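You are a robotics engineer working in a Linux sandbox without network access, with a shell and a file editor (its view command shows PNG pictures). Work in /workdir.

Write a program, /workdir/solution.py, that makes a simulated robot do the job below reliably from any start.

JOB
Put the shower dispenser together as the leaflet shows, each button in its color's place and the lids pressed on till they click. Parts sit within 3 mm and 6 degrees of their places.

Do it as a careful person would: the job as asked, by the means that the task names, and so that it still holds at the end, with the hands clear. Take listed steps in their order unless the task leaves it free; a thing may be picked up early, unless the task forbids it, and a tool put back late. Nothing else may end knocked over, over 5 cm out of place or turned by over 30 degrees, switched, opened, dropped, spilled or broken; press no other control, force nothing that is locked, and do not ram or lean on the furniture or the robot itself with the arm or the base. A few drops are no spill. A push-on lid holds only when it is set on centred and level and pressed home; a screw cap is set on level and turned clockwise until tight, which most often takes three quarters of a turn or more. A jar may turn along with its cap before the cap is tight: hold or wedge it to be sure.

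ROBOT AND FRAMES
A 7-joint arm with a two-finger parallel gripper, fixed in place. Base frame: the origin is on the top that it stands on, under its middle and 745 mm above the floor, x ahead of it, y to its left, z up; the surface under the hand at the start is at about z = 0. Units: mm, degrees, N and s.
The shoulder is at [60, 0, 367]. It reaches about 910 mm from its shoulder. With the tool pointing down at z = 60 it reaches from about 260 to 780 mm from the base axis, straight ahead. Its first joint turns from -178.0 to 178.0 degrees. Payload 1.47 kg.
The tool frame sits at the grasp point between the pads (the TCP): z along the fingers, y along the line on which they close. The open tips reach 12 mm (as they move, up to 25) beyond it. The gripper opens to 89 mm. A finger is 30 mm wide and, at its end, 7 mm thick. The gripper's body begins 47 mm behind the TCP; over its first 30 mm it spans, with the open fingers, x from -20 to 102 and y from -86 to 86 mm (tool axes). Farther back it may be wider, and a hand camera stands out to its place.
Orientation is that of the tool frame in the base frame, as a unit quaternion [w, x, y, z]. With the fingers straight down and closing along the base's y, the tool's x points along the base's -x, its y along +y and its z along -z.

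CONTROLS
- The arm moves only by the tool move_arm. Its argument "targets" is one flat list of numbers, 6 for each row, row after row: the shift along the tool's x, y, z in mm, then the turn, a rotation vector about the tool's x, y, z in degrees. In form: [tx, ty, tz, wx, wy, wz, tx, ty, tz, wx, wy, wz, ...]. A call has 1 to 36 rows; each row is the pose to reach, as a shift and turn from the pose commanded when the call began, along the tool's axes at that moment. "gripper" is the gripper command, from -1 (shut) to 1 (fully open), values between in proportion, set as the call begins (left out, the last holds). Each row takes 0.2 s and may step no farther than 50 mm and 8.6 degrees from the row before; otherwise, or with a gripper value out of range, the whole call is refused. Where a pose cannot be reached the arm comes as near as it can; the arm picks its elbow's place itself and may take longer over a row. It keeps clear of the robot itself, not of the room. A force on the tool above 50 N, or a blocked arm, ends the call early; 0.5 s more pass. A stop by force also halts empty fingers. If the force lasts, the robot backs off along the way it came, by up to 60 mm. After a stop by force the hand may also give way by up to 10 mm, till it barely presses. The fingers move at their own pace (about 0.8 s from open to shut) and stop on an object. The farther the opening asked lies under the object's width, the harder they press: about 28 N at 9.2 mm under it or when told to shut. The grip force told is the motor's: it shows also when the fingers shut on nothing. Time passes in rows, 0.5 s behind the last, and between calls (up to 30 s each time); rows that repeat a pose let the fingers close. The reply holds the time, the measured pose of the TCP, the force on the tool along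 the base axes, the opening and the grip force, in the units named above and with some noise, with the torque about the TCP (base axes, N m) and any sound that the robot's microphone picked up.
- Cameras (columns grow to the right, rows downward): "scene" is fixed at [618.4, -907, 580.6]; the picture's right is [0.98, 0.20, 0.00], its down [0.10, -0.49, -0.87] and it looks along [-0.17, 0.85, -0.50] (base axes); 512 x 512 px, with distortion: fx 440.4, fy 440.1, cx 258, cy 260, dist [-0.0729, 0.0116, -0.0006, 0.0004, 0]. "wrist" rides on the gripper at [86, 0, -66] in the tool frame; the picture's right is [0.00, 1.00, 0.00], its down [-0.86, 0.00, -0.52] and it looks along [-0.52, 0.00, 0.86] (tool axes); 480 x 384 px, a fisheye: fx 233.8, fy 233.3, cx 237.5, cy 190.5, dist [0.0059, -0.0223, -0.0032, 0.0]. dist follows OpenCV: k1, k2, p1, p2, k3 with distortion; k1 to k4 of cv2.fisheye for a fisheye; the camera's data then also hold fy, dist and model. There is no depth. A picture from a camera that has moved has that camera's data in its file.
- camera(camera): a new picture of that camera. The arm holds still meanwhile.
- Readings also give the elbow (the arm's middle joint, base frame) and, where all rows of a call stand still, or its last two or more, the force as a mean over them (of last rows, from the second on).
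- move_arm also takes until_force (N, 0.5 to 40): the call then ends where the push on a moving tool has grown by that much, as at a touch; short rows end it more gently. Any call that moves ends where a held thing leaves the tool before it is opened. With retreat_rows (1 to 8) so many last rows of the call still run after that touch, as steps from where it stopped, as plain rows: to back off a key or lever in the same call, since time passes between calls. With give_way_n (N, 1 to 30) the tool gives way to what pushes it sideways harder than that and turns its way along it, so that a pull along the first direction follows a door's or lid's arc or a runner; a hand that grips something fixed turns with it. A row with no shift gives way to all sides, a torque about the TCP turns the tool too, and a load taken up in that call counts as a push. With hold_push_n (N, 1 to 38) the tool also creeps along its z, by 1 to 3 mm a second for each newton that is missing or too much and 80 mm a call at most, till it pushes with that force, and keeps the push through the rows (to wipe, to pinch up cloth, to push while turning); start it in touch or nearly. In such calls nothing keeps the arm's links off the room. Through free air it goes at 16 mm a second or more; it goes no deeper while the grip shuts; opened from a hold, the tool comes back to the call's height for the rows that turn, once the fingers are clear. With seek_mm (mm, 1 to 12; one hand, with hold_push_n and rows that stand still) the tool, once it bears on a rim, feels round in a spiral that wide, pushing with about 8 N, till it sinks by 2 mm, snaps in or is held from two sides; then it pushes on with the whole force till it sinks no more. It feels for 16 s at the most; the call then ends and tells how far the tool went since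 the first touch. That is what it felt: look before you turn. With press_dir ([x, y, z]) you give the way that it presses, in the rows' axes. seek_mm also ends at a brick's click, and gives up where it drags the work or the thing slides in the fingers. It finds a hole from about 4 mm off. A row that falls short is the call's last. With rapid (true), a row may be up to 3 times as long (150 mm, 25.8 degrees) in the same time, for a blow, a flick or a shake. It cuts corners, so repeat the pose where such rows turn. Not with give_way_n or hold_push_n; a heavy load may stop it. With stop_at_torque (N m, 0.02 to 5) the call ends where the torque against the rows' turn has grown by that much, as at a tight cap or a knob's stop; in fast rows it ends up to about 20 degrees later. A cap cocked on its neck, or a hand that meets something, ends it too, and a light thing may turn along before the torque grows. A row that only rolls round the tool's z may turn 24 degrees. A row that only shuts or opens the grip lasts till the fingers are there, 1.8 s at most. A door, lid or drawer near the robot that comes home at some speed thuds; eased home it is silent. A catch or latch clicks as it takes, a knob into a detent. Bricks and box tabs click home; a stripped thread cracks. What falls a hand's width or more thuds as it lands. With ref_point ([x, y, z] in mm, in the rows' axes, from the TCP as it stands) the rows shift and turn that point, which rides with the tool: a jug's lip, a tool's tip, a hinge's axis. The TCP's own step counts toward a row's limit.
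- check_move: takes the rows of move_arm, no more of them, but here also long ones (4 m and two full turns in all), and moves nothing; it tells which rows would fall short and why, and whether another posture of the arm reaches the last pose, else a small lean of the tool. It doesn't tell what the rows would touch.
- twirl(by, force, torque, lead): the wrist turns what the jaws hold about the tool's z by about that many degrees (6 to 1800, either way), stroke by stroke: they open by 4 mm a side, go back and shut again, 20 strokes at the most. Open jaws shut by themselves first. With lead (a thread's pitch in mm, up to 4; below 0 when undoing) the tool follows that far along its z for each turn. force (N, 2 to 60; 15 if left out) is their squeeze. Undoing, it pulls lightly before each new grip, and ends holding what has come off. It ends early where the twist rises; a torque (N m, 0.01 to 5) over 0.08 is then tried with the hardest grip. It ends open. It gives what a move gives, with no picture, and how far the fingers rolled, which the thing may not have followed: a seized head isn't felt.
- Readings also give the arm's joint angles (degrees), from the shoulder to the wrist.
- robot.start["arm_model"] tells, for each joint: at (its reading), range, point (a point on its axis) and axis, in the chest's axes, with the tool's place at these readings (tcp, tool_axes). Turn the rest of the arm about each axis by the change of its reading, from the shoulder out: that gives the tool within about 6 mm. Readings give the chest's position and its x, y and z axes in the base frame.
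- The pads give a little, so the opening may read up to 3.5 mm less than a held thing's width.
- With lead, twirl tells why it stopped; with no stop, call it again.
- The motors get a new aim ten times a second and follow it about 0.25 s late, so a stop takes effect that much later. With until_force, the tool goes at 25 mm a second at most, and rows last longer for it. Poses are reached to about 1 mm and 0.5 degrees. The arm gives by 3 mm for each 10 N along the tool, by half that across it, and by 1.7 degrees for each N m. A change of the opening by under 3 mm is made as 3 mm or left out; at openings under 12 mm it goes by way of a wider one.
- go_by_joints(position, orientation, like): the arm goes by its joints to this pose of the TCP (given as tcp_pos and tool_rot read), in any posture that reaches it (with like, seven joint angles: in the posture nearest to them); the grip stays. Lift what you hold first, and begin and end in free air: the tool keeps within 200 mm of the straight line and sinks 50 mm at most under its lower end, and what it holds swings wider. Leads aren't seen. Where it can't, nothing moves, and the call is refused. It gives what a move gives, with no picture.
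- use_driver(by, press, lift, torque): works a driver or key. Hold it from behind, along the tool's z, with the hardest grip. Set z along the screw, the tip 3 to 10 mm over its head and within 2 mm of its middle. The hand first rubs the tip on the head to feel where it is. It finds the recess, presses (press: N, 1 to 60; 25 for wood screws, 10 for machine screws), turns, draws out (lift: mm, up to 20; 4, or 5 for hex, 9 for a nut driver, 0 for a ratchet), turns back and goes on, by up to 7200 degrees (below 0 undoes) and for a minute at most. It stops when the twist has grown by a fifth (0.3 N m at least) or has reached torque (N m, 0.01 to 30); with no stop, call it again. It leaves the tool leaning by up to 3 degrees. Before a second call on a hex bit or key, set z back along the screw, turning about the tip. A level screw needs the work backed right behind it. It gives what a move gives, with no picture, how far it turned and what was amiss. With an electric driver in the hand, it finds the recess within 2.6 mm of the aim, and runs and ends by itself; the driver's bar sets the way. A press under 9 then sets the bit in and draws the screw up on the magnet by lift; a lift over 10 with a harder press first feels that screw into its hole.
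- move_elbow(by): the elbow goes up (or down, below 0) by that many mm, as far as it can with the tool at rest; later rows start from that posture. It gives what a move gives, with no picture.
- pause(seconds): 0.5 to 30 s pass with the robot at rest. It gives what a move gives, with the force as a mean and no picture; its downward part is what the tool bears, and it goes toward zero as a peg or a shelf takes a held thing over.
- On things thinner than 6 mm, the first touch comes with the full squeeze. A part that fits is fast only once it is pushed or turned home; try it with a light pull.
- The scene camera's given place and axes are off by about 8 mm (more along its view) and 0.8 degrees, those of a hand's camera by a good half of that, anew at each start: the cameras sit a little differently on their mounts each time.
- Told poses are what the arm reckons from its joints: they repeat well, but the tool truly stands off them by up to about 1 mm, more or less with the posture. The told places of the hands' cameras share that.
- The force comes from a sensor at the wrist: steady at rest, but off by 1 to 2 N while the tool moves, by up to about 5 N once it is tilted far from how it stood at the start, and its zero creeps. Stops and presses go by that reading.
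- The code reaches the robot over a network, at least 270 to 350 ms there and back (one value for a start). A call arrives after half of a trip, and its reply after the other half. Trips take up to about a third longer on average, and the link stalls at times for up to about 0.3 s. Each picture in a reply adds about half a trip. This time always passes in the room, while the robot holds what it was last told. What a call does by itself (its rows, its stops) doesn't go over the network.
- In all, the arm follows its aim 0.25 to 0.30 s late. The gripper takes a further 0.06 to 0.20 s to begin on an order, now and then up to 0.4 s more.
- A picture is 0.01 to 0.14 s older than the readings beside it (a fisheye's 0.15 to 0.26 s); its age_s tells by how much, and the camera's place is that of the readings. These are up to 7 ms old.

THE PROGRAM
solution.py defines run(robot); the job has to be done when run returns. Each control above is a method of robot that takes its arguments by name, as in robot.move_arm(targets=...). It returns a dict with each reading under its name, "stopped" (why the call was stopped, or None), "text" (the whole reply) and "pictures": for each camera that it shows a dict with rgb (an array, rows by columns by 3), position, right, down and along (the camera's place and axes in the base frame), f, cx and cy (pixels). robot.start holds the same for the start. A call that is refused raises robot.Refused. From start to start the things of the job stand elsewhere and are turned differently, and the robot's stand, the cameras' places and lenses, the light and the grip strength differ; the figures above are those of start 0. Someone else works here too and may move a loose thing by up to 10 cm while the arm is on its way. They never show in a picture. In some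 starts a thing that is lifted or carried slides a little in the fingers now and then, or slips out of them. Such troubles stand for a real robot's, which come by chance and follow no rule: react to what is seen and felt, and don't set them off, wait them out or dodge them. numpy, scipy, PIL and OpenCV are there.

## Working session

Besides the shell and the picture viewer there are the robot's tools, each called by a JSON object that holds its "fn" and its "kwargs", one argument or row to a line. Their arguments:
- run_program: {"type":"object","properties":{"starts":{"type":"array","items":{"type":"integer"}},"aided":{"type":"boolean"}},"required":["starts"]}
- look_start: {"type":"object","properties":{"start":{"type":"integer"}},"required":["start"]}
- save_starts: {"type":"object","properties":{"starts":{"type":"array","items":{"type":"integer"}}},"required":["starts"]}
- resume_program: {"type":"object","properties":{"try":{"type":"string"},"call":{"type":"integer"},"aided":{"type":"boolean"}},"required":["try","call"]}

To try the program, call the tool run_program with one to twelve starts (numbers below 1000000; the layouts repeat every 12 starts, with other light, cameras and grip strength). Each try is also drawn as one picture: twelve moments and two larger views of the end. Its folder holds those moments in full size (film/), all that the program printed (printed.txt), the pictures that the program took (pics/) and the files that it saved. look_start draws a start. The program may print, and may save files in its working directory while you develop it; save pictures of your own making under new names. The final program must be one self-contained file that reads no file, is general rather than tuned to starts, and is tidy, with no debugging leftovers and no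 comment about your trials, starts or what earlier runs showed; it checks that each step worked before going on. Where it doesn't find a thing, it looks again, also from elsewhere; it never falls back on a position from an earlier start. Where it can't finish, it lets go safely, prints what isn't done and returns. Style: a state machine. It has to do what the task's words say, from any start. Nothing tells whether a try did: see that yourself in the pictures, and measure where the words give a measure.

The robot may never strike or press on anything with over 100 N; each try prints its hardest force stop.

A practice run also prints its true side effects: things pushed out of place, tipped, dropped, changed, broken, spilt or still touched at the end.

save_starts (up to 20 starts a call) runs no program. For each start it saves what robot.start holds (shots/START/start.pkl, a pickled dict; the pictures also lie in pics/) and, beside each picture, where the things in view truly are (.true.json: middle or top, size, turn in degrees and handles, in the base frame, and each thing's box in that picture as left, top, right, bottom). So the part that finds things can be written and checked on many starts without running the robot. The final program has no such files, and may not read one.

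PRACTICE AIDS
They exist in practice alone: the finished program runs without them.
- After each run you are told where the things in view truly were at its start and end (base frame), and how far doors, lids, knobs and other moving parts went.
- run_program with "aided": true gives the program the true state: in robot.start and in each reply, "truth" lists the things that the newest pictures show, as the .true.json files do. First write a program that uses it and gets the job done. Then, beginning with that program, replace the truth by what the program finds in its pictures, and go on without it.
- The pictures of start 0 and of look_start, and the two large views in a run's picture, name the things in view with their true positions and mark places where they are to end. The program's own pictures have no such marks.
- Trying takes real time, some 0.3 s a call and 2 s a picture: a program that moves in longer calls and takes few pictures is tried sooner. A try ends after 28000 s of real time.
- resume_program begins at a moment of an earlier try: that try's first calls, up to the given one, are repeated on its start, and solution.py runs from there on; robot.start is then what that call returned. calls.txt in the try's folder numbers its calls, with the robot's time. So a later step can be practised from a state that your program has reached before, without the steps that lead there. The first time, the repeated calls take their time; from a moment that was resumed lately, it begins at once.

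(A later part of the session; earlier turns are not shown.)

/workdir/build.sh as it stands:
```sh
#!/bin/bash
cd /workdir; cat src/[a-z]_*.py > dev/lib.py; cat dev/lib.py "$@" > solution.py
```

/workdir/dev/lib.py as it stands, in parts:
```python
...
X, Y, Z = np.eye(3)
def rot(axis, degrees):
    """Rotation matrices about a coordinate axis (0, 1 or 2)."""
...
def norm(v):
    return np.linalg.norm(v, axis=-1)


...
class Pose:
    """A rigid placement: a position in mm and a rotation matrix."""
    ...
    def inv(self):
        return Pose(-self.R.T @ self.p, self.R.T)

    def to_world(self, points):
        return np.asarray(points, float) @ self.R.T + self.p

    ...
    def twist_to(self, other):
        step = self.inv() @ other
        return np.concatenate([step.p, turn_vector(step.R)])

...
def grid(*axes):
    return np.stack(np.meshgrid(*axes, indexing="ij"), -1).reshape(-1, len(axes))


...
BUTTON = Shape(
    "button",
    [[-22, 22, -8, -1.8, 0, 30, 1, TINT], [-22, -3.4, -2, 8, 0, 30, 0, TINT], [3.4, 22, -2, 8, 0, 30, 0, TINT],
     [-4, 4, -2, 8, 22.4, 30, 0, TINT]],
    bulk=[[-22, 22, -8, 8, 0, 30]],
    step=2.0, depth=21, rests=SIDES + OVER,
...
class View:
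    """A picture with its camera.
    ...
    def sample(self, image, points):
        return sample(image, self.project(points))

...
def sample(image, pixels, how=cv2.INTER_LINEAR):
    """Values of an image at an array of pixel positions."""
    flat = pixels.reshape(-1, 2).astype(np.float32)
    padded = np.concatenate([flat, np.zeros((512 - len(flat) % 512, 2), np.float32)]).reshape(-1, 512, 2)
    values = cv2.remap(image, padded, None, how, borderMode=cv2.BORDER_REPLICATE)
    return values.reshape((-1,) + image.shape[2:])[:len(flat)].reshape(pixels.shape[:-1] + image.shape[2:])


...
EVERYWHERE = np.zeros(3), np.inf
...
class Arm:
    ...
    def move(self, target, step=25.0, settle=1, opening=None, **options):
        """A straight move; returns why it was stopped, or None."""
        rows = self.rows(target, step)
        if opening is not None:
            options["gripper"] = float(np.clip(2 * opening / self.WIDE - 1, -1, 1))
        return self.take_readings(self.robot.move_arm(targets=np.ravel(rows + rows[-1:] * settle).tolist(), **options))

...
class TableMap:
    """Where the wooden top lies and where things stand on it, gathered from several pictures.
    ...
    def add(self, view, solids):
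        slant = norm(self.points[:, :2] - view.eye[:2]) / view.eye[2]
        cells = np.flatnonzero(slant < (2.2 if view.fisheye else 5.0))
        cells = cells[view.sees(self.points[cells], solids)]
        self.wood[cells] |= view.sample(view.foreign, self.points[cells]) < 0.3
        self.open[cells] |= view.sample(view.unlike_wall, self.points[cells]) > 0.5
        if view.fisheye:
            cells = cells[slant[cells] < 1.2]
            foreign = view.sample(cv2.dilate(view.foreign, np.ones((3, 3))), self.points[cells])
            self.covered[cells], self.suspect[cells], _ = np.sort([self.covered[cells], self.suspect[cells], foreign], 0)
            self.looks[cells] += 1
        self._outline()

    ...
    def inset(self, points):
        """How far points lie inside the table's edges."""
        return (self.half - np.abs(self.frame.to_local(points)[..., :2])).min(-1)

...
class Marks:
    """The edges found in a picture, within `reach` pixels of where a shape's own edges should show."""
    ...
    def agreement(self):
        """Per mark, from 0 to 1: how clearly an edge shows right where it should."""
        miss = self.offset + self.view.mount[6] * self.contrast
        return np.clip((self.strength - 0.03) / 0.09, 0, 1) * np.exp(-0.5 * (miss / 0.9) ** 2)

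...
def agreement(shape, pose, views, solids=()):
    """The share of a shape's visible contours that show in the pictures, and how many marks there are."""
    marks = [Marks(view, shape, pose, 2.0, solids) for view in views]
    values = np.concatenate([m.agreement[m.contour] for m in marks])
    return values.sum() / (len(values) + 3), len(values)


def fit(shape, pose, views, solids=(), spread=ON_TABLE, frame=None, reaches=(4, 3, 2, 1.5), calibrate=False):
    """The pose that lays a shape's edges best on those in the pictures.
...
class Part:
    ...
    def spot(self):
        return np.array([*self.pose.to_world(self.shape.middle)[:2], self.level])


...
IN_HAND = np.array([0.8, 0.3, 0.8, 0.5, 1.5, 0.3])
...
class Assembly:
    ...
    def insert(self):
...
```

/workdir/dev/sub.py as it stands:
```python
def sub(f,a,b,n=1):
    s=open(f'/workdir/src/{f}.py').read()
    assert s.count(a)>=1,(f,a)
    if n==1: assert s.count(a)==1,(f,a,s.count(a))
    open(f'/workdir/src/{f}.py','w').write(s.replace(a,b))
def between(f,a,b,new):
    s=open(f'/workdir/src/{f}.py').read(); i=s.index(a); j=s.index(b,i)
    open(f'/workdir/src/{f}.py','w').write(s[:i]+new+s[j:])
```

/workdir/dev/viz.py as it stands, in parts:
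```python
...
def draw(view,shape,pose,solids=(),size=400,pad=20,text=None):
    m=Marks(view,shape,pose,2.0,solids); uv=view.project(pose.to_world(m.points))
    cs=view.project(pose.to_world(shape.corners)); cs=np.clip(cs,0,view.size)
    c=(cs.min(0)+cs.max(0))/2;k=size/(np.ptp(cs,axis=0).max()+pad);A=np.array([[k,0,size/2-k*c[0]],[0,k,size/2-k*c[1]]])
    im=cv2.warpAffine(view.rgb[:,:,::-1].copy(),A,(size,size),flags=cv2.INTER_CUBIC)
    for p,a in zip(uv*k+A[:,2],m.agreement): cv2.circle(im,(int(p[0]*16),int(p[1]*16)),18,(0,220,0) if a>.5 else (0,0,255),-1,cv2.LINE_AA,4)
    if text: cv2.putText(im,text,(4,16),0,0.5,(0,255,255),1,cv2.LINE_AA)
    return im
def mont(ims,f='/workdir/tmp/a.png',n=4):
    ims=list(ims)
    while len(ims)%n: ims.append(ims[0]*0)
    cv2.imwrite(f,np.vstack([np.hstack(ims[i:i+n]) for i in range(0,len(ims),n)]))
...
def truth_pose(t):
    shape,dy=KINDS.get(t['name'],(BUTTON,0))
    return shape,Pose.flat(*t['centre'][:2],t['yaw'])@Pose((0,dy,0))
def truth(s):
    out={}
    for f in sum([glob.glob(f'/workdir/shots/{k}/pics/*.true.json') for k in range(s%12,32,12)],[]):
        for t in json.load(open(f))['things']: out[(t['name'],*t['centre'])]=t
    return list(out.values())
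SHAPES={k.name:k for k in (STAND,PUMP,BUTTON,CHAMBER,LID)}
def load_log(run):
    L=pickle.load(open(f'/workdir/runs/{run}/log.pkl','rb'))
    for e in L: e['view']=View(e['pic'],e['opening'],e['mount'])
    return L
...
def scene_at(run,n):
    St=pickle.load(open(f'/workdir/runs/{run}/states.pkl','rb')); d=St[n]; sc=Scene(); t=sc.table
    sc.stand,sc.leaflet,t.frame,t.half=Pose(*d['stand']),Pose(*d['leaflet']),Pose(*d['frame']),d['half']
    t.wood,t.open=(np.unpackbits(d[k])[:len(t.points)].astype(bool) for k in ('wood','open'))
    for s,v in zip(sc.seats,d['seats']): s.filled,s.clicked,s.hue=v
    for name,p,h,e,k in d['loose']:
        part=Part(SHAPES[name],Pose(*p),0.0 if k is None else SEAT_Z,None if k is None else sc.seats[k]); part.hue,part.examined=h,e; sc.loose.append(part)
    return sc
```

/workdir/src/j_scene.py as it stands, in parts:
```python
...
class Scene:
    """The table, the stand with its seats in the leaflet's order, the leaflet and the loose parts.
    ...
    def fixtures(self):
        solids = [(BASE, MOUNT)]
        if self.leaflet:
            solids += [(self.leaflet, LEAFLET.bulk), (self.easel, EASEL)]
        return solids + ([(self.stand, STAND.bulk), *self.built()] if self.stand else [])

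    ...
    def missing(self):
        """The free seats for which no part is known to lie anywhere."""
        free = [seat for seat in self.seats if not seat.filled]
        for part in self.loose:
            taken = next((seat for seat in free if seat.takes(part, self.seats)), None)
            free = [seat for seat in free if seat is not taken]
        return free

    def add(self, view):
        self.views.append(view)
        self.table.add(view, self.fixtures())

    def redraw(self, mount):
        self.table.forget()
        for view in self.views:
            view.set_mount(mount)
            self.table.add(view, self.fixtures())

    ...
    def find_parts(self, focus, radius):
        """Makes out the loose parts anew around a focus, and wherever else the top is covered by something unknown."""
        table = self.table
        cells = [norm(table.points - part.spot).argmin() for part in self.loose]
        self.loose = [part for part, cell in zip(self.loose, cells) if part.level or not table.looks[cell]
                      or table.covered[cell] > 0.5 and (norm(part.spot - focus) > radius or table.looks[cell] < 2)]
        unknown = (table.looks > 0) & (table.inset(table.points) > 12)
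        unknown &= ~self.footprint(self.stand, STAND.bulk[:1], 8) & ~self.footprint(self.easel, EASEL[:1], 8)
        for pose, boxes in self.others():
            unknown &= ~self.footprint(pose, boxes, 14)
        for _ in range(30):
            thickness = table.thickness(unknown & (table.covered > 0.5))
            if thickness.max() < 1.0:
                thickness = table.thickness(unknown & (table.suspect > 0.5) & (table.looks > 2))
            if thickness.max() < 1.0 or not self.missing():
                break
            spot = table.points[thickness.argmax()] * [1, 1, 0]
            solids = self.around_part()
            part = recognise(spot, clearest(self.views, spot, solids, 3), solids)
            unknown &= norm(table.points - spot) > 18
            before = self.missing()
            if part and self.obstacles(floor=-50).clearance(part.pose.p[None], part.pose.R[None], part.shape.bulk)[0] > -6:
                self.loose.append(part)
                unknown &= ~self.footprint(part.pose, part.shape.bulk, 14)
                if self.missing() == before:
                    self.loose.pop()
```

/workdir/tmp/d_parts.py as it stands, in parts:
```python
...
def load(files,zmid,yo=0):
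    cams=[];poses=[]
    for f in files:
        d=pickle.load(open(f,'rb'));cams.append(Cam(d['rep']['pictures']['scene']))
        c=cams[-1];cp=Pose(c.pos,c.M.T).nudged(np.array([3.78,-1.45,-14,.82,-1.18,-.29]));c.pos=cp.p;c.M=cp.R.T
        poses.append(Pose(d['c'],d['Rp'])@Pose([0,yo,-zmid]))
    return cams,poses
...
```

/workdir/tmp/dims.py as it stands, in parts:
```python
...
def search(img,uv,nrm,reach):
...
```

View /workdir/tmp/a.png

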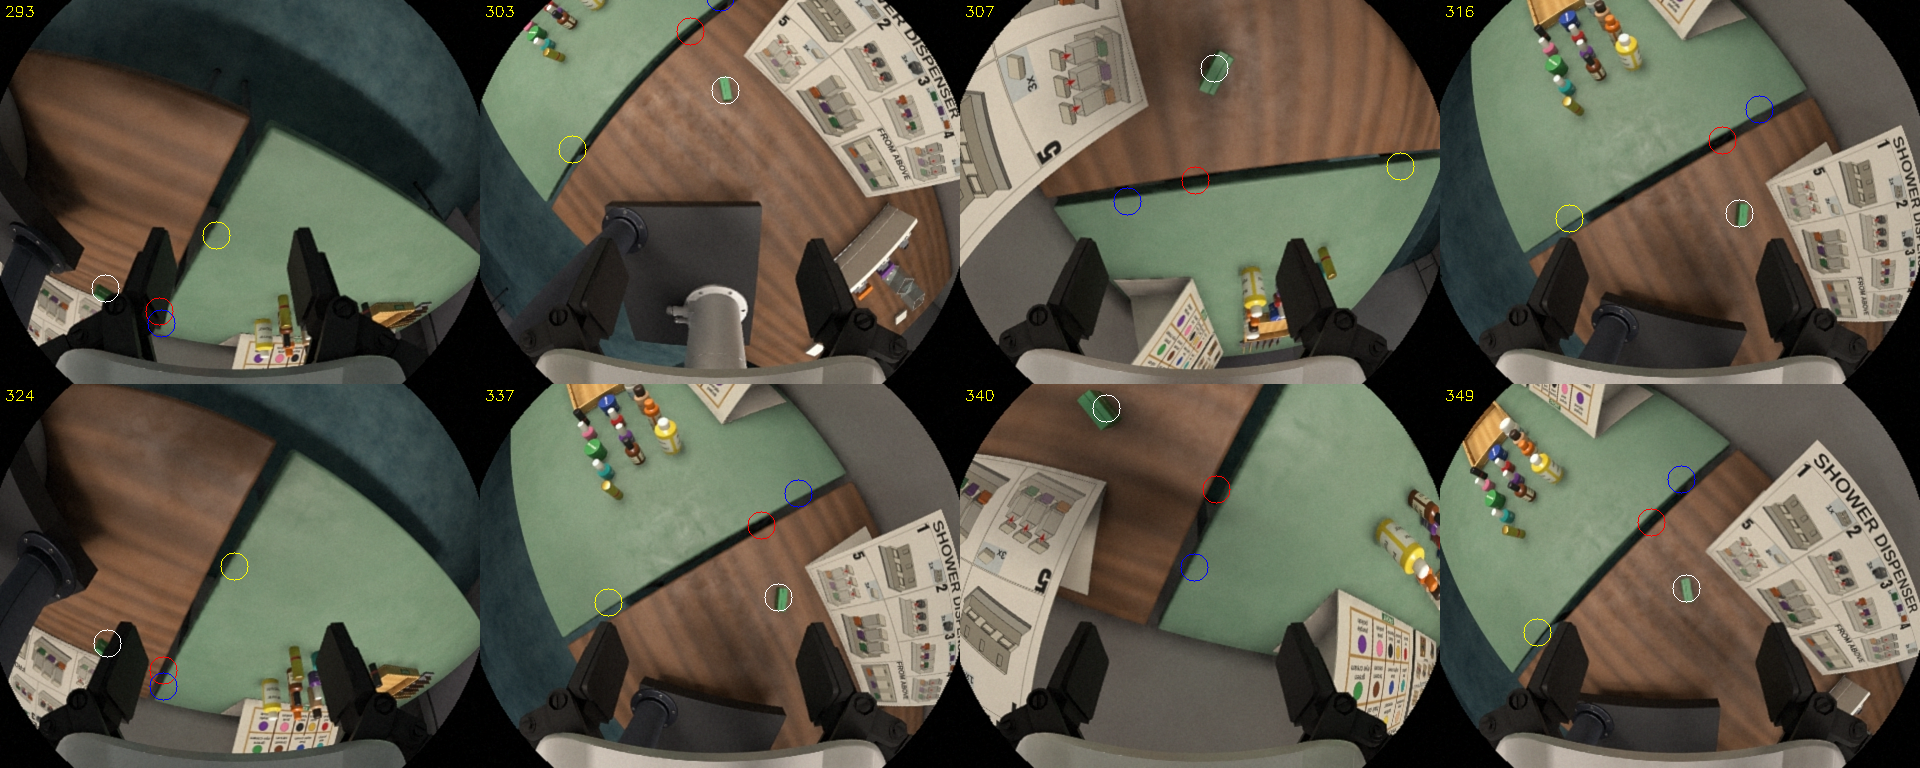

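```bash
cd /workdir/dev; cat > t73.py <<'E'
from viz import *
import pickle,sys
ims=[]
for run in sys.argv[1:]:
    S=pickle.load(open(f'/workdir/runs/{run}/states.pkl','rb')); ks=sorted(S)
    for k in (ks[0],ks[-1]):
        d=S[k]; t=TableMap(); w=np.unpackbits(d['wood'])[:len(t.points)].reshape(t.shape); o=np.unpackbits(d['open'])[:len(t.points)].reshape(t.shape)
        im=np.dstack([o*120,w*140,w*230]).astype(np.uint8); F=Pose(*d['frame']); h=d['half']
        c=F.to_world([[h[0],h[1],0],[-h[0],h[1],0],[-h[0],-h[1],0],[h[0],-h[1],0]])[:,:2]
        cv2.polylines(im,[((c[:,::-1]+1100)/5).astype(np.int32)],True,(255,255,255),1)
        cv2.putText(im,f'{run} {k} {2*h.round()}',(4,16),0,0.45,(0,255,255),1); ims.append(im)
mont(ims,n=4)
E
OMP_NUM_THREADS=1 python3 t73.py 045_start64 039_start52
python3 - <<'E'
import pickle,glob,re,numpy as np,collections
R=collections.defaultdict(list)
for f in sorted(glob.glob('/workdir/runs/0[34]*/states.pkl')):
    S=pickle.load(open(f,'rb'))
    if not S or min(S)>100: continue
    s=int(re.search(r'start(\d+)',f).group(1)); R[s%12].append((s,*[tuple(sorted((2*S[k]['half']).round().astype(int).tolist())) for k in (min(S),max(S))]))
for k in sorted(R): print(k,R[k])
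E
```

```text
0 [(36, (793, 1308), (794, 1308)), (48, (813, 1298), (813, 1298)), (0, (813, 1305), (813, 1305)), (60, (809, 1319), (809, 1319))]
1 [(37, (810, 1301), (810, 1300)), (37, (808, 1305), (808, 1305)), (49, (795, 1300), (795, 1300)), (61, (796, 1302), (796, 1302))]
2 [(26, (790, 1290), (790, 1290)), (50, (800, 1295), (800, 1295)), (62, (790, 1290), (790, 1290))]
3 [(39, (792, 1301), (792, 1301)), (51, (817, 1290), (817, 1290)), (63, (808, 1298), (806, 1298))]
4 [(40, (810, 1295), (810, 1295)), (4, (801, 1316), (804, 1317)), (52, (802, 1298), (802, 1298)), (64, (810, 1338), (812, 1334))]
5 [(41, (785, 1285), (785, 1285)), (5, (790, 1305), (790, 1305)), (53, (810, 1305), (810, 1305)), (65, (785, 1289), (788, 1289))]
6 [(42, (795, 1290), (795, 1290)), (54, (800, 1310), (800, 1310)), (66, (811, 1304), (811, 1304))]
7 [(43, (785, 1295), (785, 1300)), (55, (805, 1285), (805, 1285)), (67, (780, 1280), (785, 1280))]
8 [(44, (790, 1295), (790, 1295)), (8, (795, 1300), (795, 1300)), (56, (795, 1285), (795, 1285)), (68, (790, 1295), (790, 1295))]
9 [(45, (805, 1310), (805, 1310)), (9, (808, 1305), (808, 1305)), (57, (795, 1300), (795, 1300))]
10 [(46, (804, 1334), (804, 1334)), (10, (792, 1298), (793, 1299)), (58, (800, 1290), (800, 1290))]
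11 [(23, (796, 1302), (796, 1301)), (35, (792, 1290), (792, 1290)), (47, (820, 1301), (820, 1301)), (59, (790, 1292), (791, 1293))]
```

View /workdir/tmp/a.png

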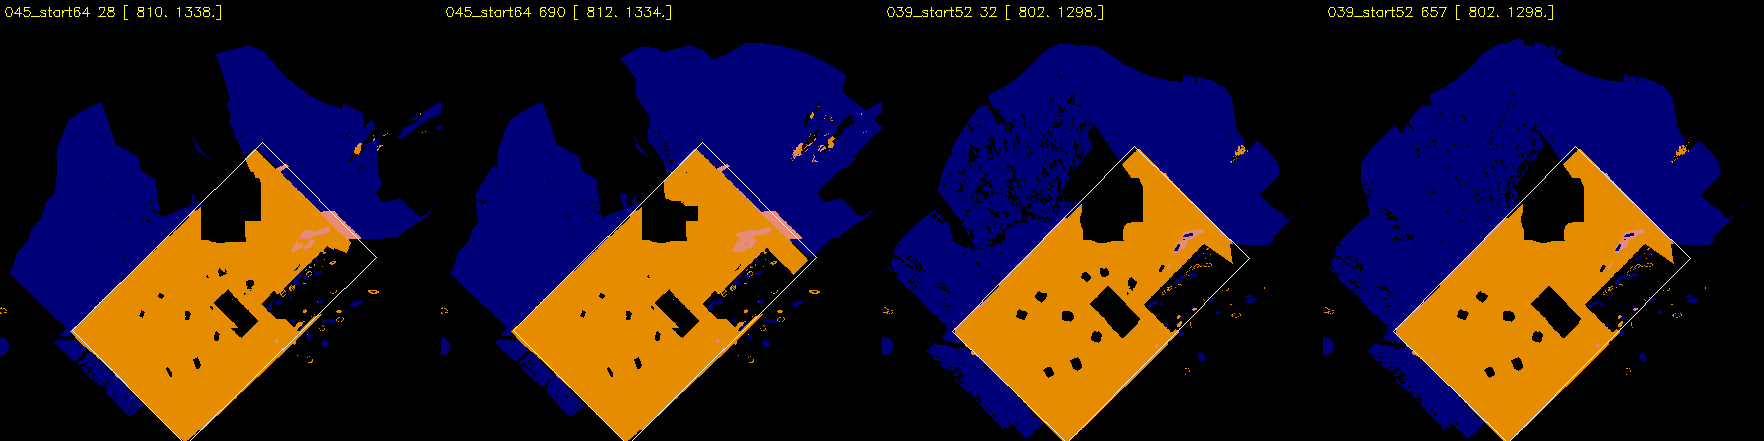

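```bash
cd /workdir && python3 - <<'E'
import sys; sys.path.insert(0,'dev')
from sub import *
sub('f_table', """        self.wood[cells] |= view.sample(view.foreign, self.points[cells]) < 0.3
        self.open[cells] |= view.sample(view.unlike_wall, self.points[cells]) > 0.5
""", """        past = cells[view.sample(view.unlike_wall, self.points[cells]) > 0.5]
        self.wood[cells] |= view.sample(view.foreign, self.points[cells]) < 0.3
        self.wood[past], self.open[past] = False, True
""")
sub('j_scene', """        unknown = (table.looks > 0) & (table.inset(table.points) > 12)
""", """        inset, covered = table.inset(table.points), table.covered > 0.5
        surest_first = covered & (inset > 50), covered, (table.suspect > 0.5) & (table.looks > 2)
        unknown = (table.looks > 0) & (inset > 12)
""")
sub('j_scene', """            thickness = table.thickness(unknown & (table.covered > 0.5))
            if thickness.max() < 1.0:
                thickness = table.thickness(unknown & (table.suspect > 0.5) & (table.looks > 2))
            if thickness.max() < 1.0 or not self.missing():
                break
""", """            thickness = next((depth for cells in surest_first if (depth := table.thickness(unknown & cells)).max() >= 1), None)
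            if thickness is None or not self.missing():
                break
""")
E
./build.sh; ls runs/045_start64/pics | head -4; ls shots | tr '\n' ' '; sed -n 21,60p dev/viz.py
```

```text
000_scene.json
000_scene.png
000_wrist.json
000_wrist.png
0 1 10 11 12 13 14 15 16 17 18 19 2 20 21 22 23 24 25 26 27 28 29 3 30 31 4 5 6 7 8 9 def truth(s):
    out={}
    for f in sum([glob.glob(f'/workdir/shots/{k}/pics/*.true.json') for k in range(s%12,32,12)],[]):
        for t in json.load(open(f))['things']: out[(t['name'],*t['centre'])]=t
    return list(out.values())
SHAPES={k.name:k for k in (STAND,PUMP,BUTTON,CHAMBER,LID)}
def load_log(run):
    L=pickle.load(open(f'/workdir/runs/{run}/log.pkl','rb'))
    for e in L: e['view']=View(e['pic'],e['opening'],e['mount'])
    return L
def true_near(e,shape,p):
    c=[(truth_pose(t)[1],t) for t in e['truth'] or [] if truth_pose(t)[0] is shape and t['name']!='leaflet']
    return min(c,key=lambda x:norm(x[0].p-p)) if c else (None,None)
def scene_at(run,n):
    St=pickle.load(open(f'/workdir/runs/{run}/states.pkl','rb')); d=St[n]; sc=Scene(); t=sc.table
    sc.stand,sc.leaflet,t.frame,t.half=Pose(*d['stand']),Pose(*d['leaflet']),Pose(*d['frame']),d['half']
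    t.wood,t.open=(np.unpackbits(d[k])[:len(t.points)].astype(bool) for k in ('wood','open'))
    for s,v in zip(sc.seats,d['seats']): s.filled,s.clicked,s.hue=v
    for name,p,h,e,k in d['loose']:
        part=Part(SHAPES[name],Pose(*p),0.0 if k is None else SEAT_Z,None if k is None else sc.seats[k]); part.hue,part.examined=h,e; sc.loose.append(part)
    return sc
```

```bash
cd /workdir/dev && cat > t74.py <<'E'
from viz import *
import os,sys
runs=[r for r in sorted(os.listdir('../runs')) if r[:3] in ('034','039','044','045')]
for run in runs[int(sys.argv[1])::2]:
    s=int(run.split('start')[1]); L=load_log(run); St=pickle.load(open(f'/workdir/runs/{run}/states.pkl','rb')); n=min(St); d=St[n]
    def pic(name):
        j=json.load(open(f'/workdir/runs/{run}/pics/{name}.json')); j['rgb']=cv2.imread(f'/workdir/runs/{run}/pics/{name}.png')[:,:,::-1].copy(); return j
    sc=Scene(); sc.table.add(View(pic('000_scene')),sc.fixtures()); sc.add(View(pic('000_wrist'),88.8))
    for e in L:
        if e['n']<=n:
            if e['where'][1]=='overview' and not e['mount'].any(): sc.add(e['view'])
            else: sc.views.append(e['view'])
    sc.stand,sc.leaflet=Pose(*d['stand']),Pose(*d['leaflet']); sc.redraw(d['mount'])
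    for a,v in zip(sc.seats,d['seats']): a.hue=v[2]
    t=time.time(); sc.find_parts(*EVERYWHERE); T=[truth_pose(x) for x in truth(s) if x['name'] not in('leaflet','dispenser stand')]
    bad=[(p.shape.name,*p.spot[:2].round()) for p in sc.loose if not any(sh is p.shape and norm(q.p-p.pose.p)<8 for sh,q in T)]
    old=[(p[0],*p[1][0][:2].round()) for p in d['loose'] if not any(sh.name==p[0] and norm(q.p-p[1][0])<8 for sh,q in T)]
    print(run,sorted((2*sc.table.half).round()),'was',sorted((2*d['half']).round()),len(sc.loose),'bad',bad,'| old',len(d['loose']),old,f'{time.time()-t:.0f}s',flush=True)
E
export OMP_NUM_THREADS=1; (python3 t74.py 0 & python3 t74.py 1; wait) 2>&1 | sed 's/np.float64//g' | sort | tail -30
```

```text
034_start43 [(785.0), (1290.0)] was [(785.0), (1295.0)] 12 bad [] | old 12 [] 19s
034_start44 [(790.0), (1290.0)] was [(790.0), (1295.0)] 12 bad [] | old 12 [] 19s
034_start45 [(805.0), (1305.0)] was [(805.0), (1310.0)] 12 bad [] | old 12 [] 18s
034_start48 [(792.0), (1291.0)] was [(813.0), (1298.0)] 12 bad [] | old 12 [] 18s
034_start49 [(795.0), (1295.0)] was [(795.0), (1300.0)] 12 bad [] | old 12 [] 19s
034_start50 [(800.0), (1295.0)] was [(800.0), (1295.0)] 12 bad [] | old 12 [] 19s
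039_start51 [(820.0), (1290.0)] was [(817.0), (1290.0)] 12 bad [] | old 12 [] 20s
039_start52 [(795.0), (1294.0)] was [(802.0), (1298.0)] 12 bad [] | old 12 [] 18s
039_start53 [(805.0), (1290.0)] was [(810.0), (1305.0)] 12 bad [] | old 12 [] 20s
039_start54 [(800.0), (1290.0)] was [(800.0), (1310.0)] 12 bad [] | old 12 [] 20s
039_start55 [(795.0), (1285.0)] was [(805.0), (1285.0)] 12 bad [] | old 12 [] 19s
039_start56 [(785.0), (1285.0)] was [(795.0), (1285.0)] 12 bad [] | old 12 [] 20s
044_start57 [(785.0), (1290.0)] was [(795.0), (1300.0)] 12 bad [] | old 12 [] 19s
044_start58 [(785.0), (1290.0)] was [(800.0), (1290.0)] 12 bad [] | old 12 [] 25s
044_start59 [(790.0), (1292.0)] was [(790.0), (1292.0)] 12 bad [('pump', (-197.0), (22.0))] | old 12 [('pump', (-203.0), (9.0))] 19s
044_start60 [(808.0), (1291.0)] was [(809.0), (1319.0)] 12 bad [] | old 12 [] 20s
044_start61 [(795.0), (1295.0)] was [(796.0), (1302.0)] 12 bad [('chamber', (856.0), (158.0))] | old 12 [('chamber', (895.0), (134.0))] 22s
044_start62 [(790.0), (1290.0)] was [(790.0), (1290.0)] 12 bad [] | old 12 [] 19s
045_start63 [(807.0), (1288.0)] was [(808.0), (1298.0)] 12 bad [] | old 12 [] 19s
045_start64 [(810.0), (1292.0)] was [(810.0), (1338.0)] 12 bad [] | old 12 [('button', (-321.0), (237.0))] 20s
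045_start65 [(780.0), (1285.0)] was [(785.0), (1289.0)] 12 bad [] | old 12 [] 23s
045_start66 [(796.0), (1301.0)] was [(811.0), (1304.0)] 12 bad [] | old 12 [] 20s
045_start67 [(780.0), (1275.0)] was [(780.0), (1280.0)] 12 bad [] | old 12 [] 21s
045_start68 [(790.0), (1295.0)] was [(790.0), (1295.0)] 12 bad [] | old 12 [] 21s
```

```bash
cd /workdir && n=$(grep -n "SETBACK the fingers did not" runs/045_start65/log.txt | head -1 | cut -d: -f1); sed -n "$((n-20)),$((n))p" runs/045_start65/log.txt | cut -c1-170; n=$(grep -n "SETBACK the middle button stopped" runs/045_start65/log.txt | head -1 | cut -d: -f1); m=$(awk -v n=$n 'NR<n && /^pick/{k=NR} END{print k}' runs/045_start65/log.txt); sed -n "$m,${n}p" runs/045_start65/log.txt | grep -v "go_by\|sight_seat stand\| look " | sed 's/move_arm//; s/ w4[0-9].[0-9]//' | cut -c1-110 | head -75
```

```text
choose t=486 button right button
examine t=486 button right button
   #269 488s go_by_joints  -> [215.  262.7 201. ] F[ 0.1 -0.9  0.4] w60.0  q [54, -19, 2, 160, 13, 41, 78]
   #270 look 61 ['look_from', 'examine']
   #271 491s go_by_joints  -> [162.8 369.3 154.4] F[ 0.5 -0.9  0.1] w60.0  q [77, 7, -4, 140, 4, 41, 12]
   #272 look 62 ['look_from', 'examine']
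   state 272
choose t=491 button right button
   #273 494s go_by_joints  -> [148.5 346.4 152.2] F[ 0.8 -1.   0.1] w60.0  q [90, 8, -16, 138, 8, 49, 10]
pick t=494 button left button
   #274 496s move_arm {'gripper': 0.34983127109111356} -> [148.5 346.2 150.7] F[ 1.  -1.2  0.2] w60.0 
   #275 look 63 ['pick', 'run']
     locate button agree 0.80/85 at [129.8 315.9   0.1] rot [0. 0.] yaw 148.1
   #277 498s move_arm  -> [137.4 327.   67. ] F[ 0.9 -0.7  0.4] w60.0 
   #278 look 64 ['pick', 'run']
     locate button agree 0.88/85 at [129.4 315.8  -0.2] rot [ 0.1 -0. ] yaw 148.1
   #279 500s move_arm  -> [136.2 325.6  59.4] F[ 0.3 -1.1  0. ] w60.0 
   #280 502s move_arm {'until_force': 7} -> [131.1 319.3  31.3] F[ 0.8 -1.   0.3] w60.0 
   #281 504s move_arm {'gripper': -1.0} -> [131.3 319.4  31.4] F[ 0.7 -0.9  0.6] w0.0 
   #282 507s move_arm {'gripper': 0.34983127109111356} -> [131.3 319.4  31.4] F[ 0.7 -0.9  0.3] w60.0 
SETBACK the fingers did not close on the button
pick t=618 button middle button
   #349 620s  {'gripper': 0.34983127109111356} -> [-313.2  252.3  151.1] F[ 0.4 -0.4  0.1] w60.0 
     locate button agree 0.79/85 at [-298.7  284.6   -0.1] rot [0. 0.] yaw -24.1
   #352 622s   -> [-302.6  270.6   66.5] F[0.8 0.  0. ] w60.0 
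     locate button agree 0.73/85 at [-298.3  284.7   -0.3] rot [0. 0.] yaw -24.1
   #354 624s   -> [-303.9  274.    59.3] F[ 0.8 -0.4 -0.2] w60.0 
   #355 626s  {'until_force': 7} -> [-300.2  281.    31.1] F[ 0.1 -0.4  0.3] w60.0 
   #356 628s  {'gripper': -1.0} -> [-299.7  281.4   31.1] F[ 0.5 -0.4 -0.1] 
   #357 630s   -> [-313.   252.   151.7] F[ 0.8 -0.1 -0.1] 
carry t=630 button middle button
     trial button agree 0.89/41 at [-311.6  256.4  119.3] rot [-0.   0.5] yaw -24.0
     held  [ 4.6 -0.  32.1] [15.3  0.1 -0. ]
   #363 672s   -> [-211.3    0.3  745.9] F[0.6 0.8 0. ] 
insert t=685 button middle button
     trial button agree 0.46/41 at [323.5 300.  136.4] rot [ 0.6 -0. ] yaw 87.7
     held  [ 4.4 -0.  31.2] [14.7  0.  -0. ]
   #372 687s   -> [326.4 299.  122. ] F[ 0.5 -0.5  0.8] 
     trial button agree 0.46/41 at [322.8 299.5  91. ] rot [-0.1  0.2] yaw 87.7
     held  [ 4.5  0.  31.2] [14.8 -0.   0. ]
   #374 689s   -> [328.8 299.4 114.4] F[ 0.8 -0.3  1.2] 
   #375 690s   -> [328.7 299.1 113.4] F[ 1.  -0.3  0.7] 
   #376 692s   -> [328.6 299.3 111.6] F[ 1.  -0.1  1. ] 
   #377 693s   -> [329.1 299.3 111.1] F[ 1.9 -0.8  2.4] 
   #378 695s   -> [328.2 299.3 114.6] F[ 0.3 -0.1  0.2] 
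   #379 696s   -> [326.7 299.5 122.3] F[ 0.4 -0.1  0.5] 
     trial button agree 0.47/41 at [322.5 300.   90.8] rot [ 0.4 -0.2] yaw 87.7
     held SLID [ 6.6  0.1 40.5] [14.6 -0.1  0. ]
   #381 698s   -> [330.8 299.9 123.5] F[ 0.4 -0.3  0.5] 
   #382 700s   -> [329.8 299.1 123.2] F[ 0.  -0.3  0.3] 
   #383 701s   -> [329.9 299.  121.9] F[ 0.1 -0.3  0.5] 
   #384 702s   -> [329.7 298.8 120.4] F[ 0.3 -0.1  0.7] 
   #385 704s   -> [330.  298.8 119. ] F[ 0.3 -0.5  0.7] 
   #386 705s   -> [330.  298.9 116.9] F[ 0.3 -0.6  0.6] 
   #387 707s   -> [330.2 299.1 115.8] F[ 0.2 -0.7  0.4] 
   #388 708s   -> [330.  298.7 114.4] F[ 0.1 -0.7  0.4] 
   #389 710s   -> [330.8 298.9 110.9] F[ 2.  -0.3  2.6] 
   #390 711s   -> [329.8 298.6 124.5] F[ 0.3 -0.4  0.1] 
   #391 712s   -> [326.8 299.2 132. ] F[ 0.5 -0.4  0.2] 
     trial button agree 0.55/48 at [322.2 299.4  91.1] rot [ 0.7 -0.1] yaw 87.7
     held  [ 6.4  0.1 40.6] [14.4 -0.1  0. ]
   #393 714s   -> [329.4 299.7 123.2] F[ 0.1 -0.2  0.7] 
   #394 716s   -> [329.5 299.7 123.3] F[ 0.3 -0.6  0.8] 
   #395 717s   -> [329.5 299.7 122.4] F[ 0.6 -0.5  0.3] 
   #396 719s   -> [329.5 299.5 121. ] F[ 0.7 -0.3  0.2] 
   #397 720s   -> [328.8 299.  118.8] F[ 0.3 -0.1  0.3] 
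   #398 722s   -> [329.6 299.5 117.8] F[ 0.7 -0.3  0.1] 
   #399 723s   -> [329.5 299.7 115.6] F[0.5 0.1 0.6] 
   #400 724s   -> [329.6 299.6 114.2] F[ 0.5 -0.6  0.2] 
   #401 726s   -> [330.2 299.6 111.2] F[ 1.9 -0.1  2.7] 
   #402 727s   -> [329.1 299.6 124.4] F[ 0.6 -0.1  0.7] 
   #403 728s   -> [327.5 299.6 131.7] F[ 0.4 -0.5  0.1] 
     trial button agree 0.17/48 at [323.6 300.1  90.6] rot [-0.4 -0. ] yaw 87.6
     held SLID [ 8.1  0.1 44.3] [15.  -0.1  0. ]
   #405 730s   -> [326.3 299.  127.6] F[ 0.8 -0.6  0.5] 
   #406 732s   -> [326.3 299.  127.6] F[ 0.7 -0.6  0.8] 
   #407 733s   -> [325.8 299.8 126.3] F[ 0.6 -0.5  0.3] 
   #408 735s   -> [326.1 299.9 124. ] F[ 0.6 -0.3  0. ] 
   #409 736s   -> [326.  299.8 122.9] F[0.7 0.1 0.3] 
   #410 738s   -> [326.2 299.8 121.6] F[ 0.8 -0.1  0.5] 
   #411 739s   -> [326.1 299.8 119.5] F[ 0.5 -0.1  0.8] 
   #412 741s   -> [326.3 299.6 118.1] F[ 0.5 -0.3  0.6] 
   #413 742s   -> [328.  300.1 115. ] F[ 2.6 -1.1  3.6] 
   #414 744s   -> [327.  299.8 128. ] F[ 0.6 -0.4  0.6] 
   #415 745s   -> [326.6 299.9 136.1] F[ 0.7 -0.2  0.9] 
     trial button agree 0.47/51 at [322.5 300.2  91.2] rot [ 0.4 -0.1] yaw 87.7
     held  [ 8.   0.1 44.2] [15.  -0.1  0. ]
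   #417 747s   -> [328.7 297.3 127.2] F[ 0.6 -0.4  0.4] 
   #418 748s   -> [329.5 297.7 127.1] F[ 0.7 -0.5  0.6] 
   #419 750s   -> [329.5 298.  126. ] F[ 0.6 -0.2  0.6] 
   #420 751s   -> [329.6 297.8 125. ] F[ 0.3 -0.1  0.6] 
   #421 752s   -> [329.6 297.6 123. ] F[ 0.6 -0.5  0.5] 
   #422 754s   -> [329.8 297.8 121.7] F[ 0.5 -0.2  0.7] 
   #423 755s   -> [329.6 297.8 120.6] F[ 0.8 -0.5  0.7] 
   #424 757s   -> [329.7 297.8 118.3] F[ 0.6 -0.2  0.7] 
   #425 758s   -> [330.4 297.7 115.2] F[ 1.6 -1.1  2.3] 
```

```bash
cd /workdir/dev && cat > t70.py <<'E'
from viz import *
L=load_log('045_start65')
ims=[]; g0=None
for e in L:
    if 357<e['n']<420 and e['load']:
        g0=g0 or Pose(*e['load'][1]); v=e['view']
        ims.append(draw(v,BUTTON,v.tool@g0,size=400,pad=70,text=str(e['n'])))
        if e['n']>390: ims.append(draw(v,BUTTON,v.tool@Pose(*e['load'][1]),size=400,pad=70,text=str(e['n'])+' believed'))
mont(ims[:8],n=4)
E
OMP_NUM_THREADS=1 python3 t70.py
```

```text
(no output)
```

View /workdir/tmp/a.png

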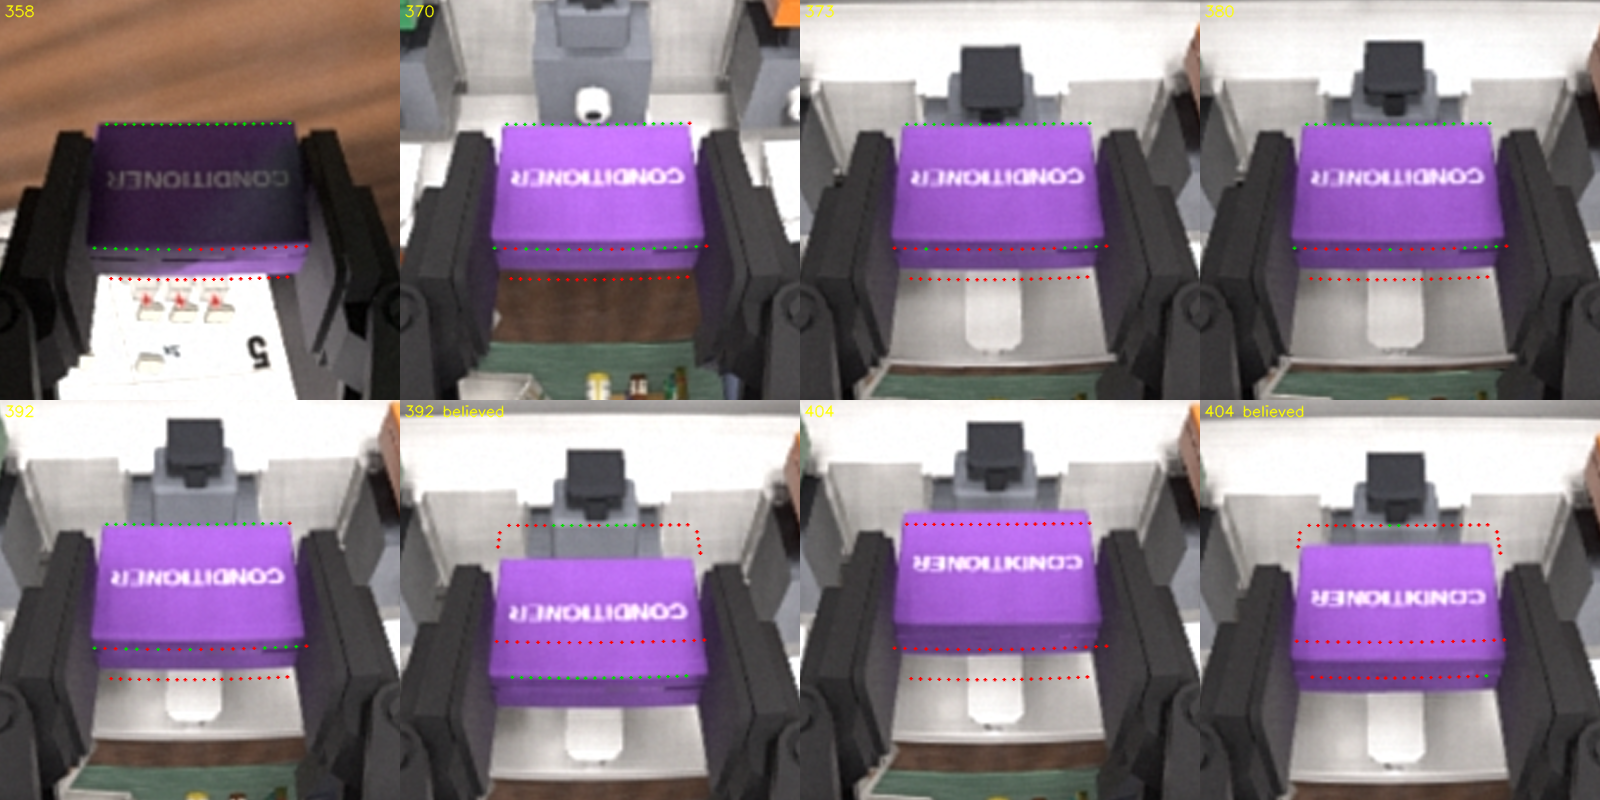

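```bash
cd /workdir/dev && cat > t75.py <<'E'
from viz import *
import os,re
ims=[]
for run in [r for r in sorted(os.listdir('../runs')) if r[:3] in ('034','039','044','045')]:
    T=open(f'../runs/{run}/log.txt').read().split('\n'); ks=[]
    for i,l in enumerate(T):
        if 'SLID' in l and 'held' in l and 'trial' in T[i-1]:
            k=[int(m.group(1)) for x in T[:i] if (m:=re.search(r' look (\d+) ',x))][-1]; ks.append(k)
    if not ks: continue
    L=load_log(run)
    for k in ks:
        e,f=L[k],L[k+1]
        if not f['load']: continue
        a,b=Pose(*e['load'][1]),Pose(*f['load'][1]); v=e['view']
        ims.append(draw(v,SHAPES[e['load'][0]],v.tool@b,size=300,pad=50,text=f"{run[1:3]}_{run[-2:]} {e['n']} {norm(a.p-b.p):.1f}"))
print(len(ims)); mont(ims,n=6)
E
OMP_NUM_THREADS=1 python3 t75.py
```

```text
20
```

View /workdir/tmp/a.png

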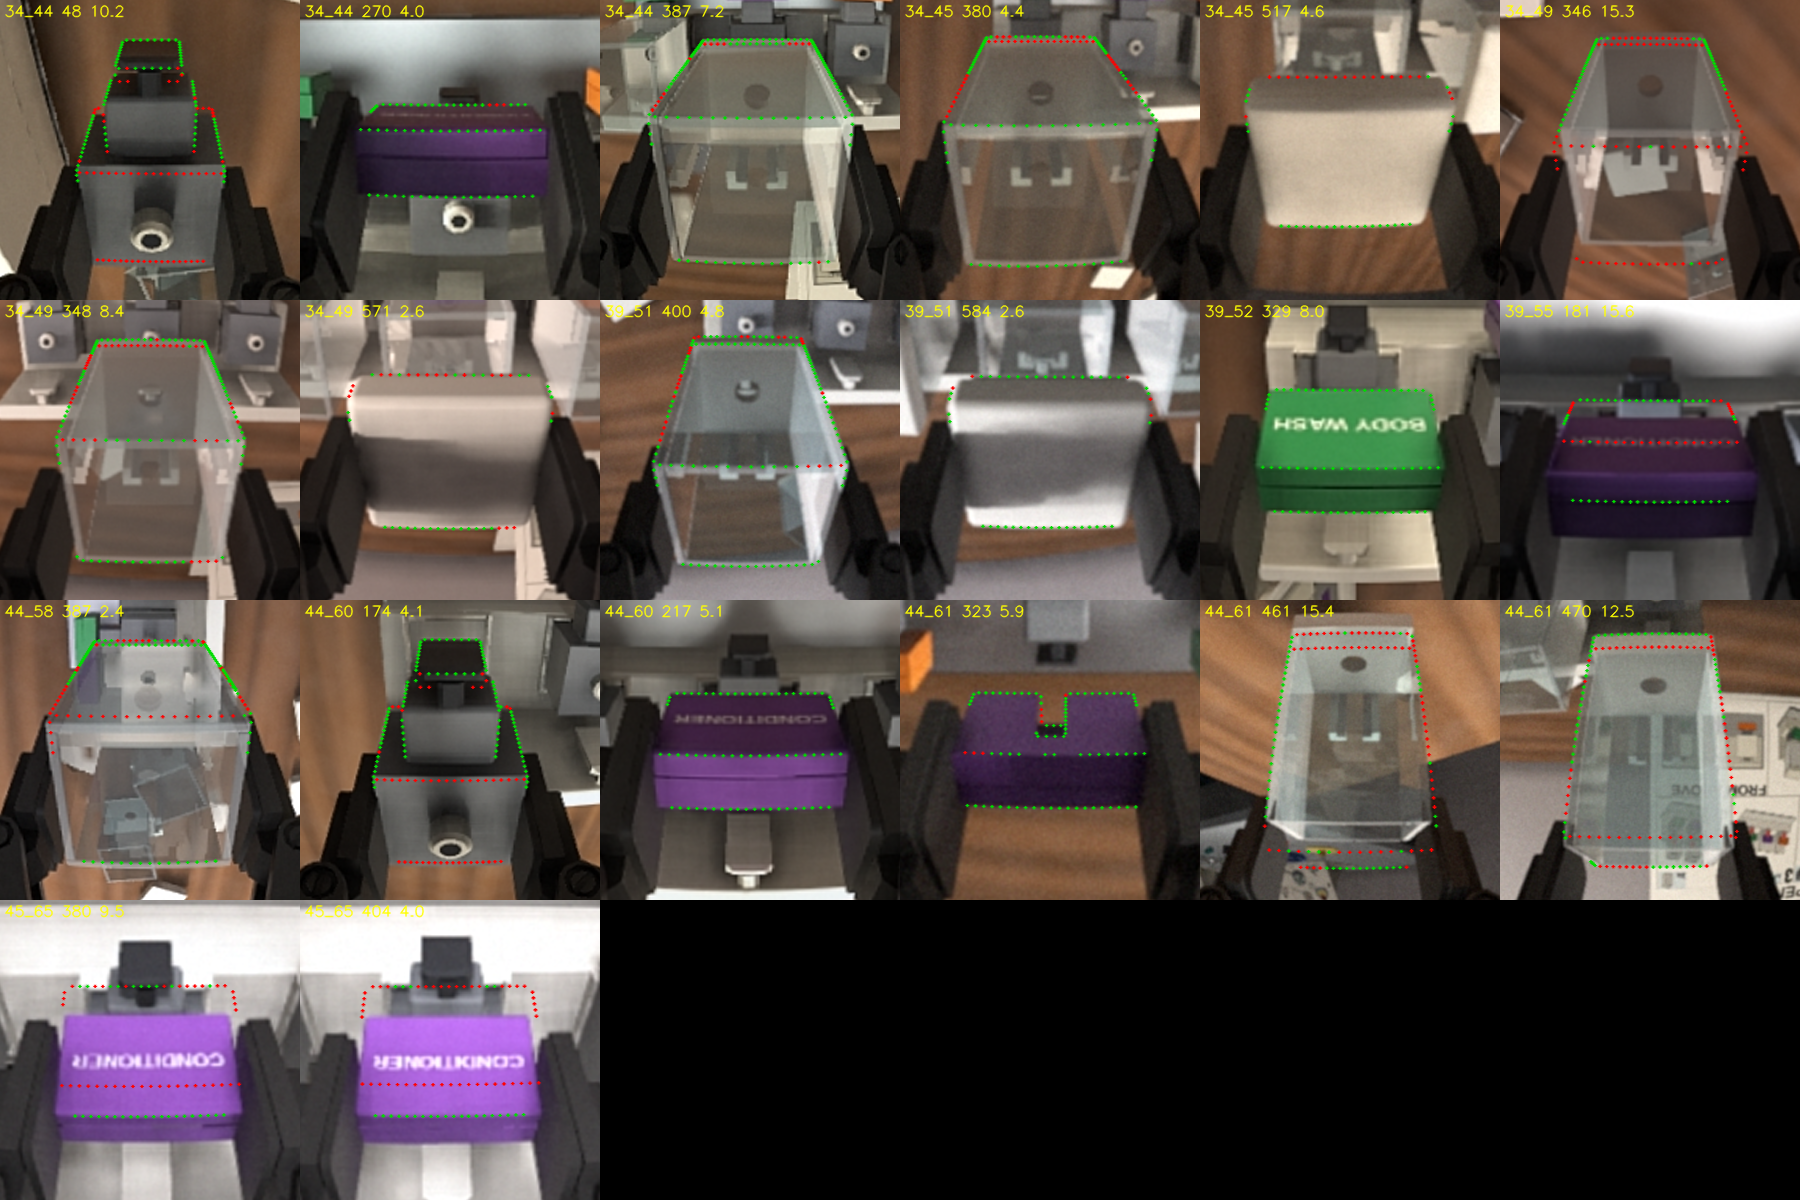

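```bash
cd /workdir/dev && cat > t76.py <<'E'
from viz import *
import os,re,sys
cases=[('034_start44',48),('034_start44',270),('034_start44',387),('034_start45',380),('034_start45',517),('034_start49',346),('034_start49',348),('039_start51',400),('039_start52',329),('039_start55',181),('044_start58',387),('044_start60',174),('044_start60',217),('044_start61',323),('044_start61',461),('044_start61',470),('045_start65',370),('045_start65',404)]
ims=[]
for run,n in cases[int(sys.argv[1])::2]:
    L=load_log(run); k=[i for i,e in enumerate(L) if e['n']==n][0]; e=L[k]; v=e['view']
    j=k
    while L[j-1]['load']: j-=1
    shape=SHAPES[e['load'][0]]; held=Pose(*L[j]['load'][1]); pads=v.tool@Pose((0,0,12)); R=[]
    for dx,dz,pv in grid(range(-9,10,3),range(-3,16,3),[-8,0,8]):
        p=pads@Pose((dx,0,dz),rot(1,pv))@pads.inv()@v.tool@held
        p=fit(shape,p,[v],(),IN_HAND*[2,1,2,1,2,1],pads,reaches=(3,2,1.5)); s,c=agreement(shape,p,[v])
        m=Marks(v,shape,p,2.0); R.append((m.agreement.sum(),s,c,p))
    R.sort(key=lambda r:-r[0]); p=R[0][3]
    tw=Pose().twist_to(pads.inv()@p@(v.tool@held).inv()@pads)
    print(run,n,shape.name,'gravity in tool',(-Z@v.tool.R).round(2),'best',f'{R[0][1]:.2f}/{R[0][2]}',tw.round(1)[[0,2,4]],flush=True)
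    ims.append(draw(v,shape,p,size=300,pad=50,text=f"{run[1:3]}_{run[-2:]} {n}"))
pickle.dump(ims,open(f'/workdir/tmp/t76_{sys.argv[1]}.pkl','wb'))
E
export OMP_NUM_THREADS=1; (python3 t76.py 0 & python3 t76.py 1; wait) 2>&1 | sort; python3 -c "
from viz import *
a,b=(pickle.load(open(f'/workdir/tmp/t76_{k}.pkl','rb')) for k in (0,1)); mont([x for p in zip(a,b) for x in p],n=6)"
```

```text
034_start44 270 button gravity in tool [-0.49 -0.    0.87] best 0.84/47 [-2.9  3.9  0.2]
034_start44 387 chamber gravity in tool [-0.26 -0.01  0.97] best 0.82/117 [-2.3  6.7  0.9]
034_start44 48 pump gravity in tool [ 0. -0.  1.] best 0.86/127 [ 1.   8.9 -6.6]
034_start45 380 chamber gravity in tool [-0.26 -0.    0.97] best 0.62/119 [-1.4  4.6  1. ]
034_start45 517 lid gravity in tool [0.01 0.   1.  ] best 0.73/48 [ 1.7  4.2 -1.6]
034_start49 346 chamber gravity in tool [-0. -0.  1.] best 0.49/119 [-0.2 15.7  0.7]
034_start49 348 chamber gravity in tool [0.01 0.   1.  ] best 0.43/119 [-0.3 15.4  0.7]
039_start51 400 chamber gravity in tool [-0.  0.  1.] best 0.75/118 [-0.4  4.7  0.3]
039_start52 329 button gravity in tool [0. 0. 1.] best 0.94/50 [-0.2  9.6  2. ]
039_start55 181 button gravity in tool [-0.25 -0.    0.97] best 0.83/47 [ -5.8   2.6 -12.4]
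044_start58 387 chamber gravity in tool [-0.27 -0.    0.96] best 0.68/128 [-3.1  2.7  0.4]
044_start60 174 pump gravity in tool [-0.  0.  1.] best 0.87/124 [ 0.7  3.3 -4.4]
044_start60 217 button gravity in tool [-0.25 -0.    0.97] best 0.92/48 [-0.6  4.7  1.3]
044_start61 323 button gravity in tool [-0.27 -0.    0.96] best 0.86/71 [-1.9  6.5  3.6]
044_start61 461 chamber gravity in tool [0.5  0.   0.87] best 0.56/103 [ 7.5 16.6  5.7]
044_start61 470 chamber gravity in tool [ 0.53 -0.01  0.85] best 0.27/116 [ 9.6 10.6 -8.1]
045_start65 370 button gravity in tool [0.26 0.   0.96] best 0.91/45 [-5.6  6.6 -0.3]
045_start65 404 button gravity in tool [0.25 0.   0.97] best 0.90/49 [-4.9 10.7  0.1]
```

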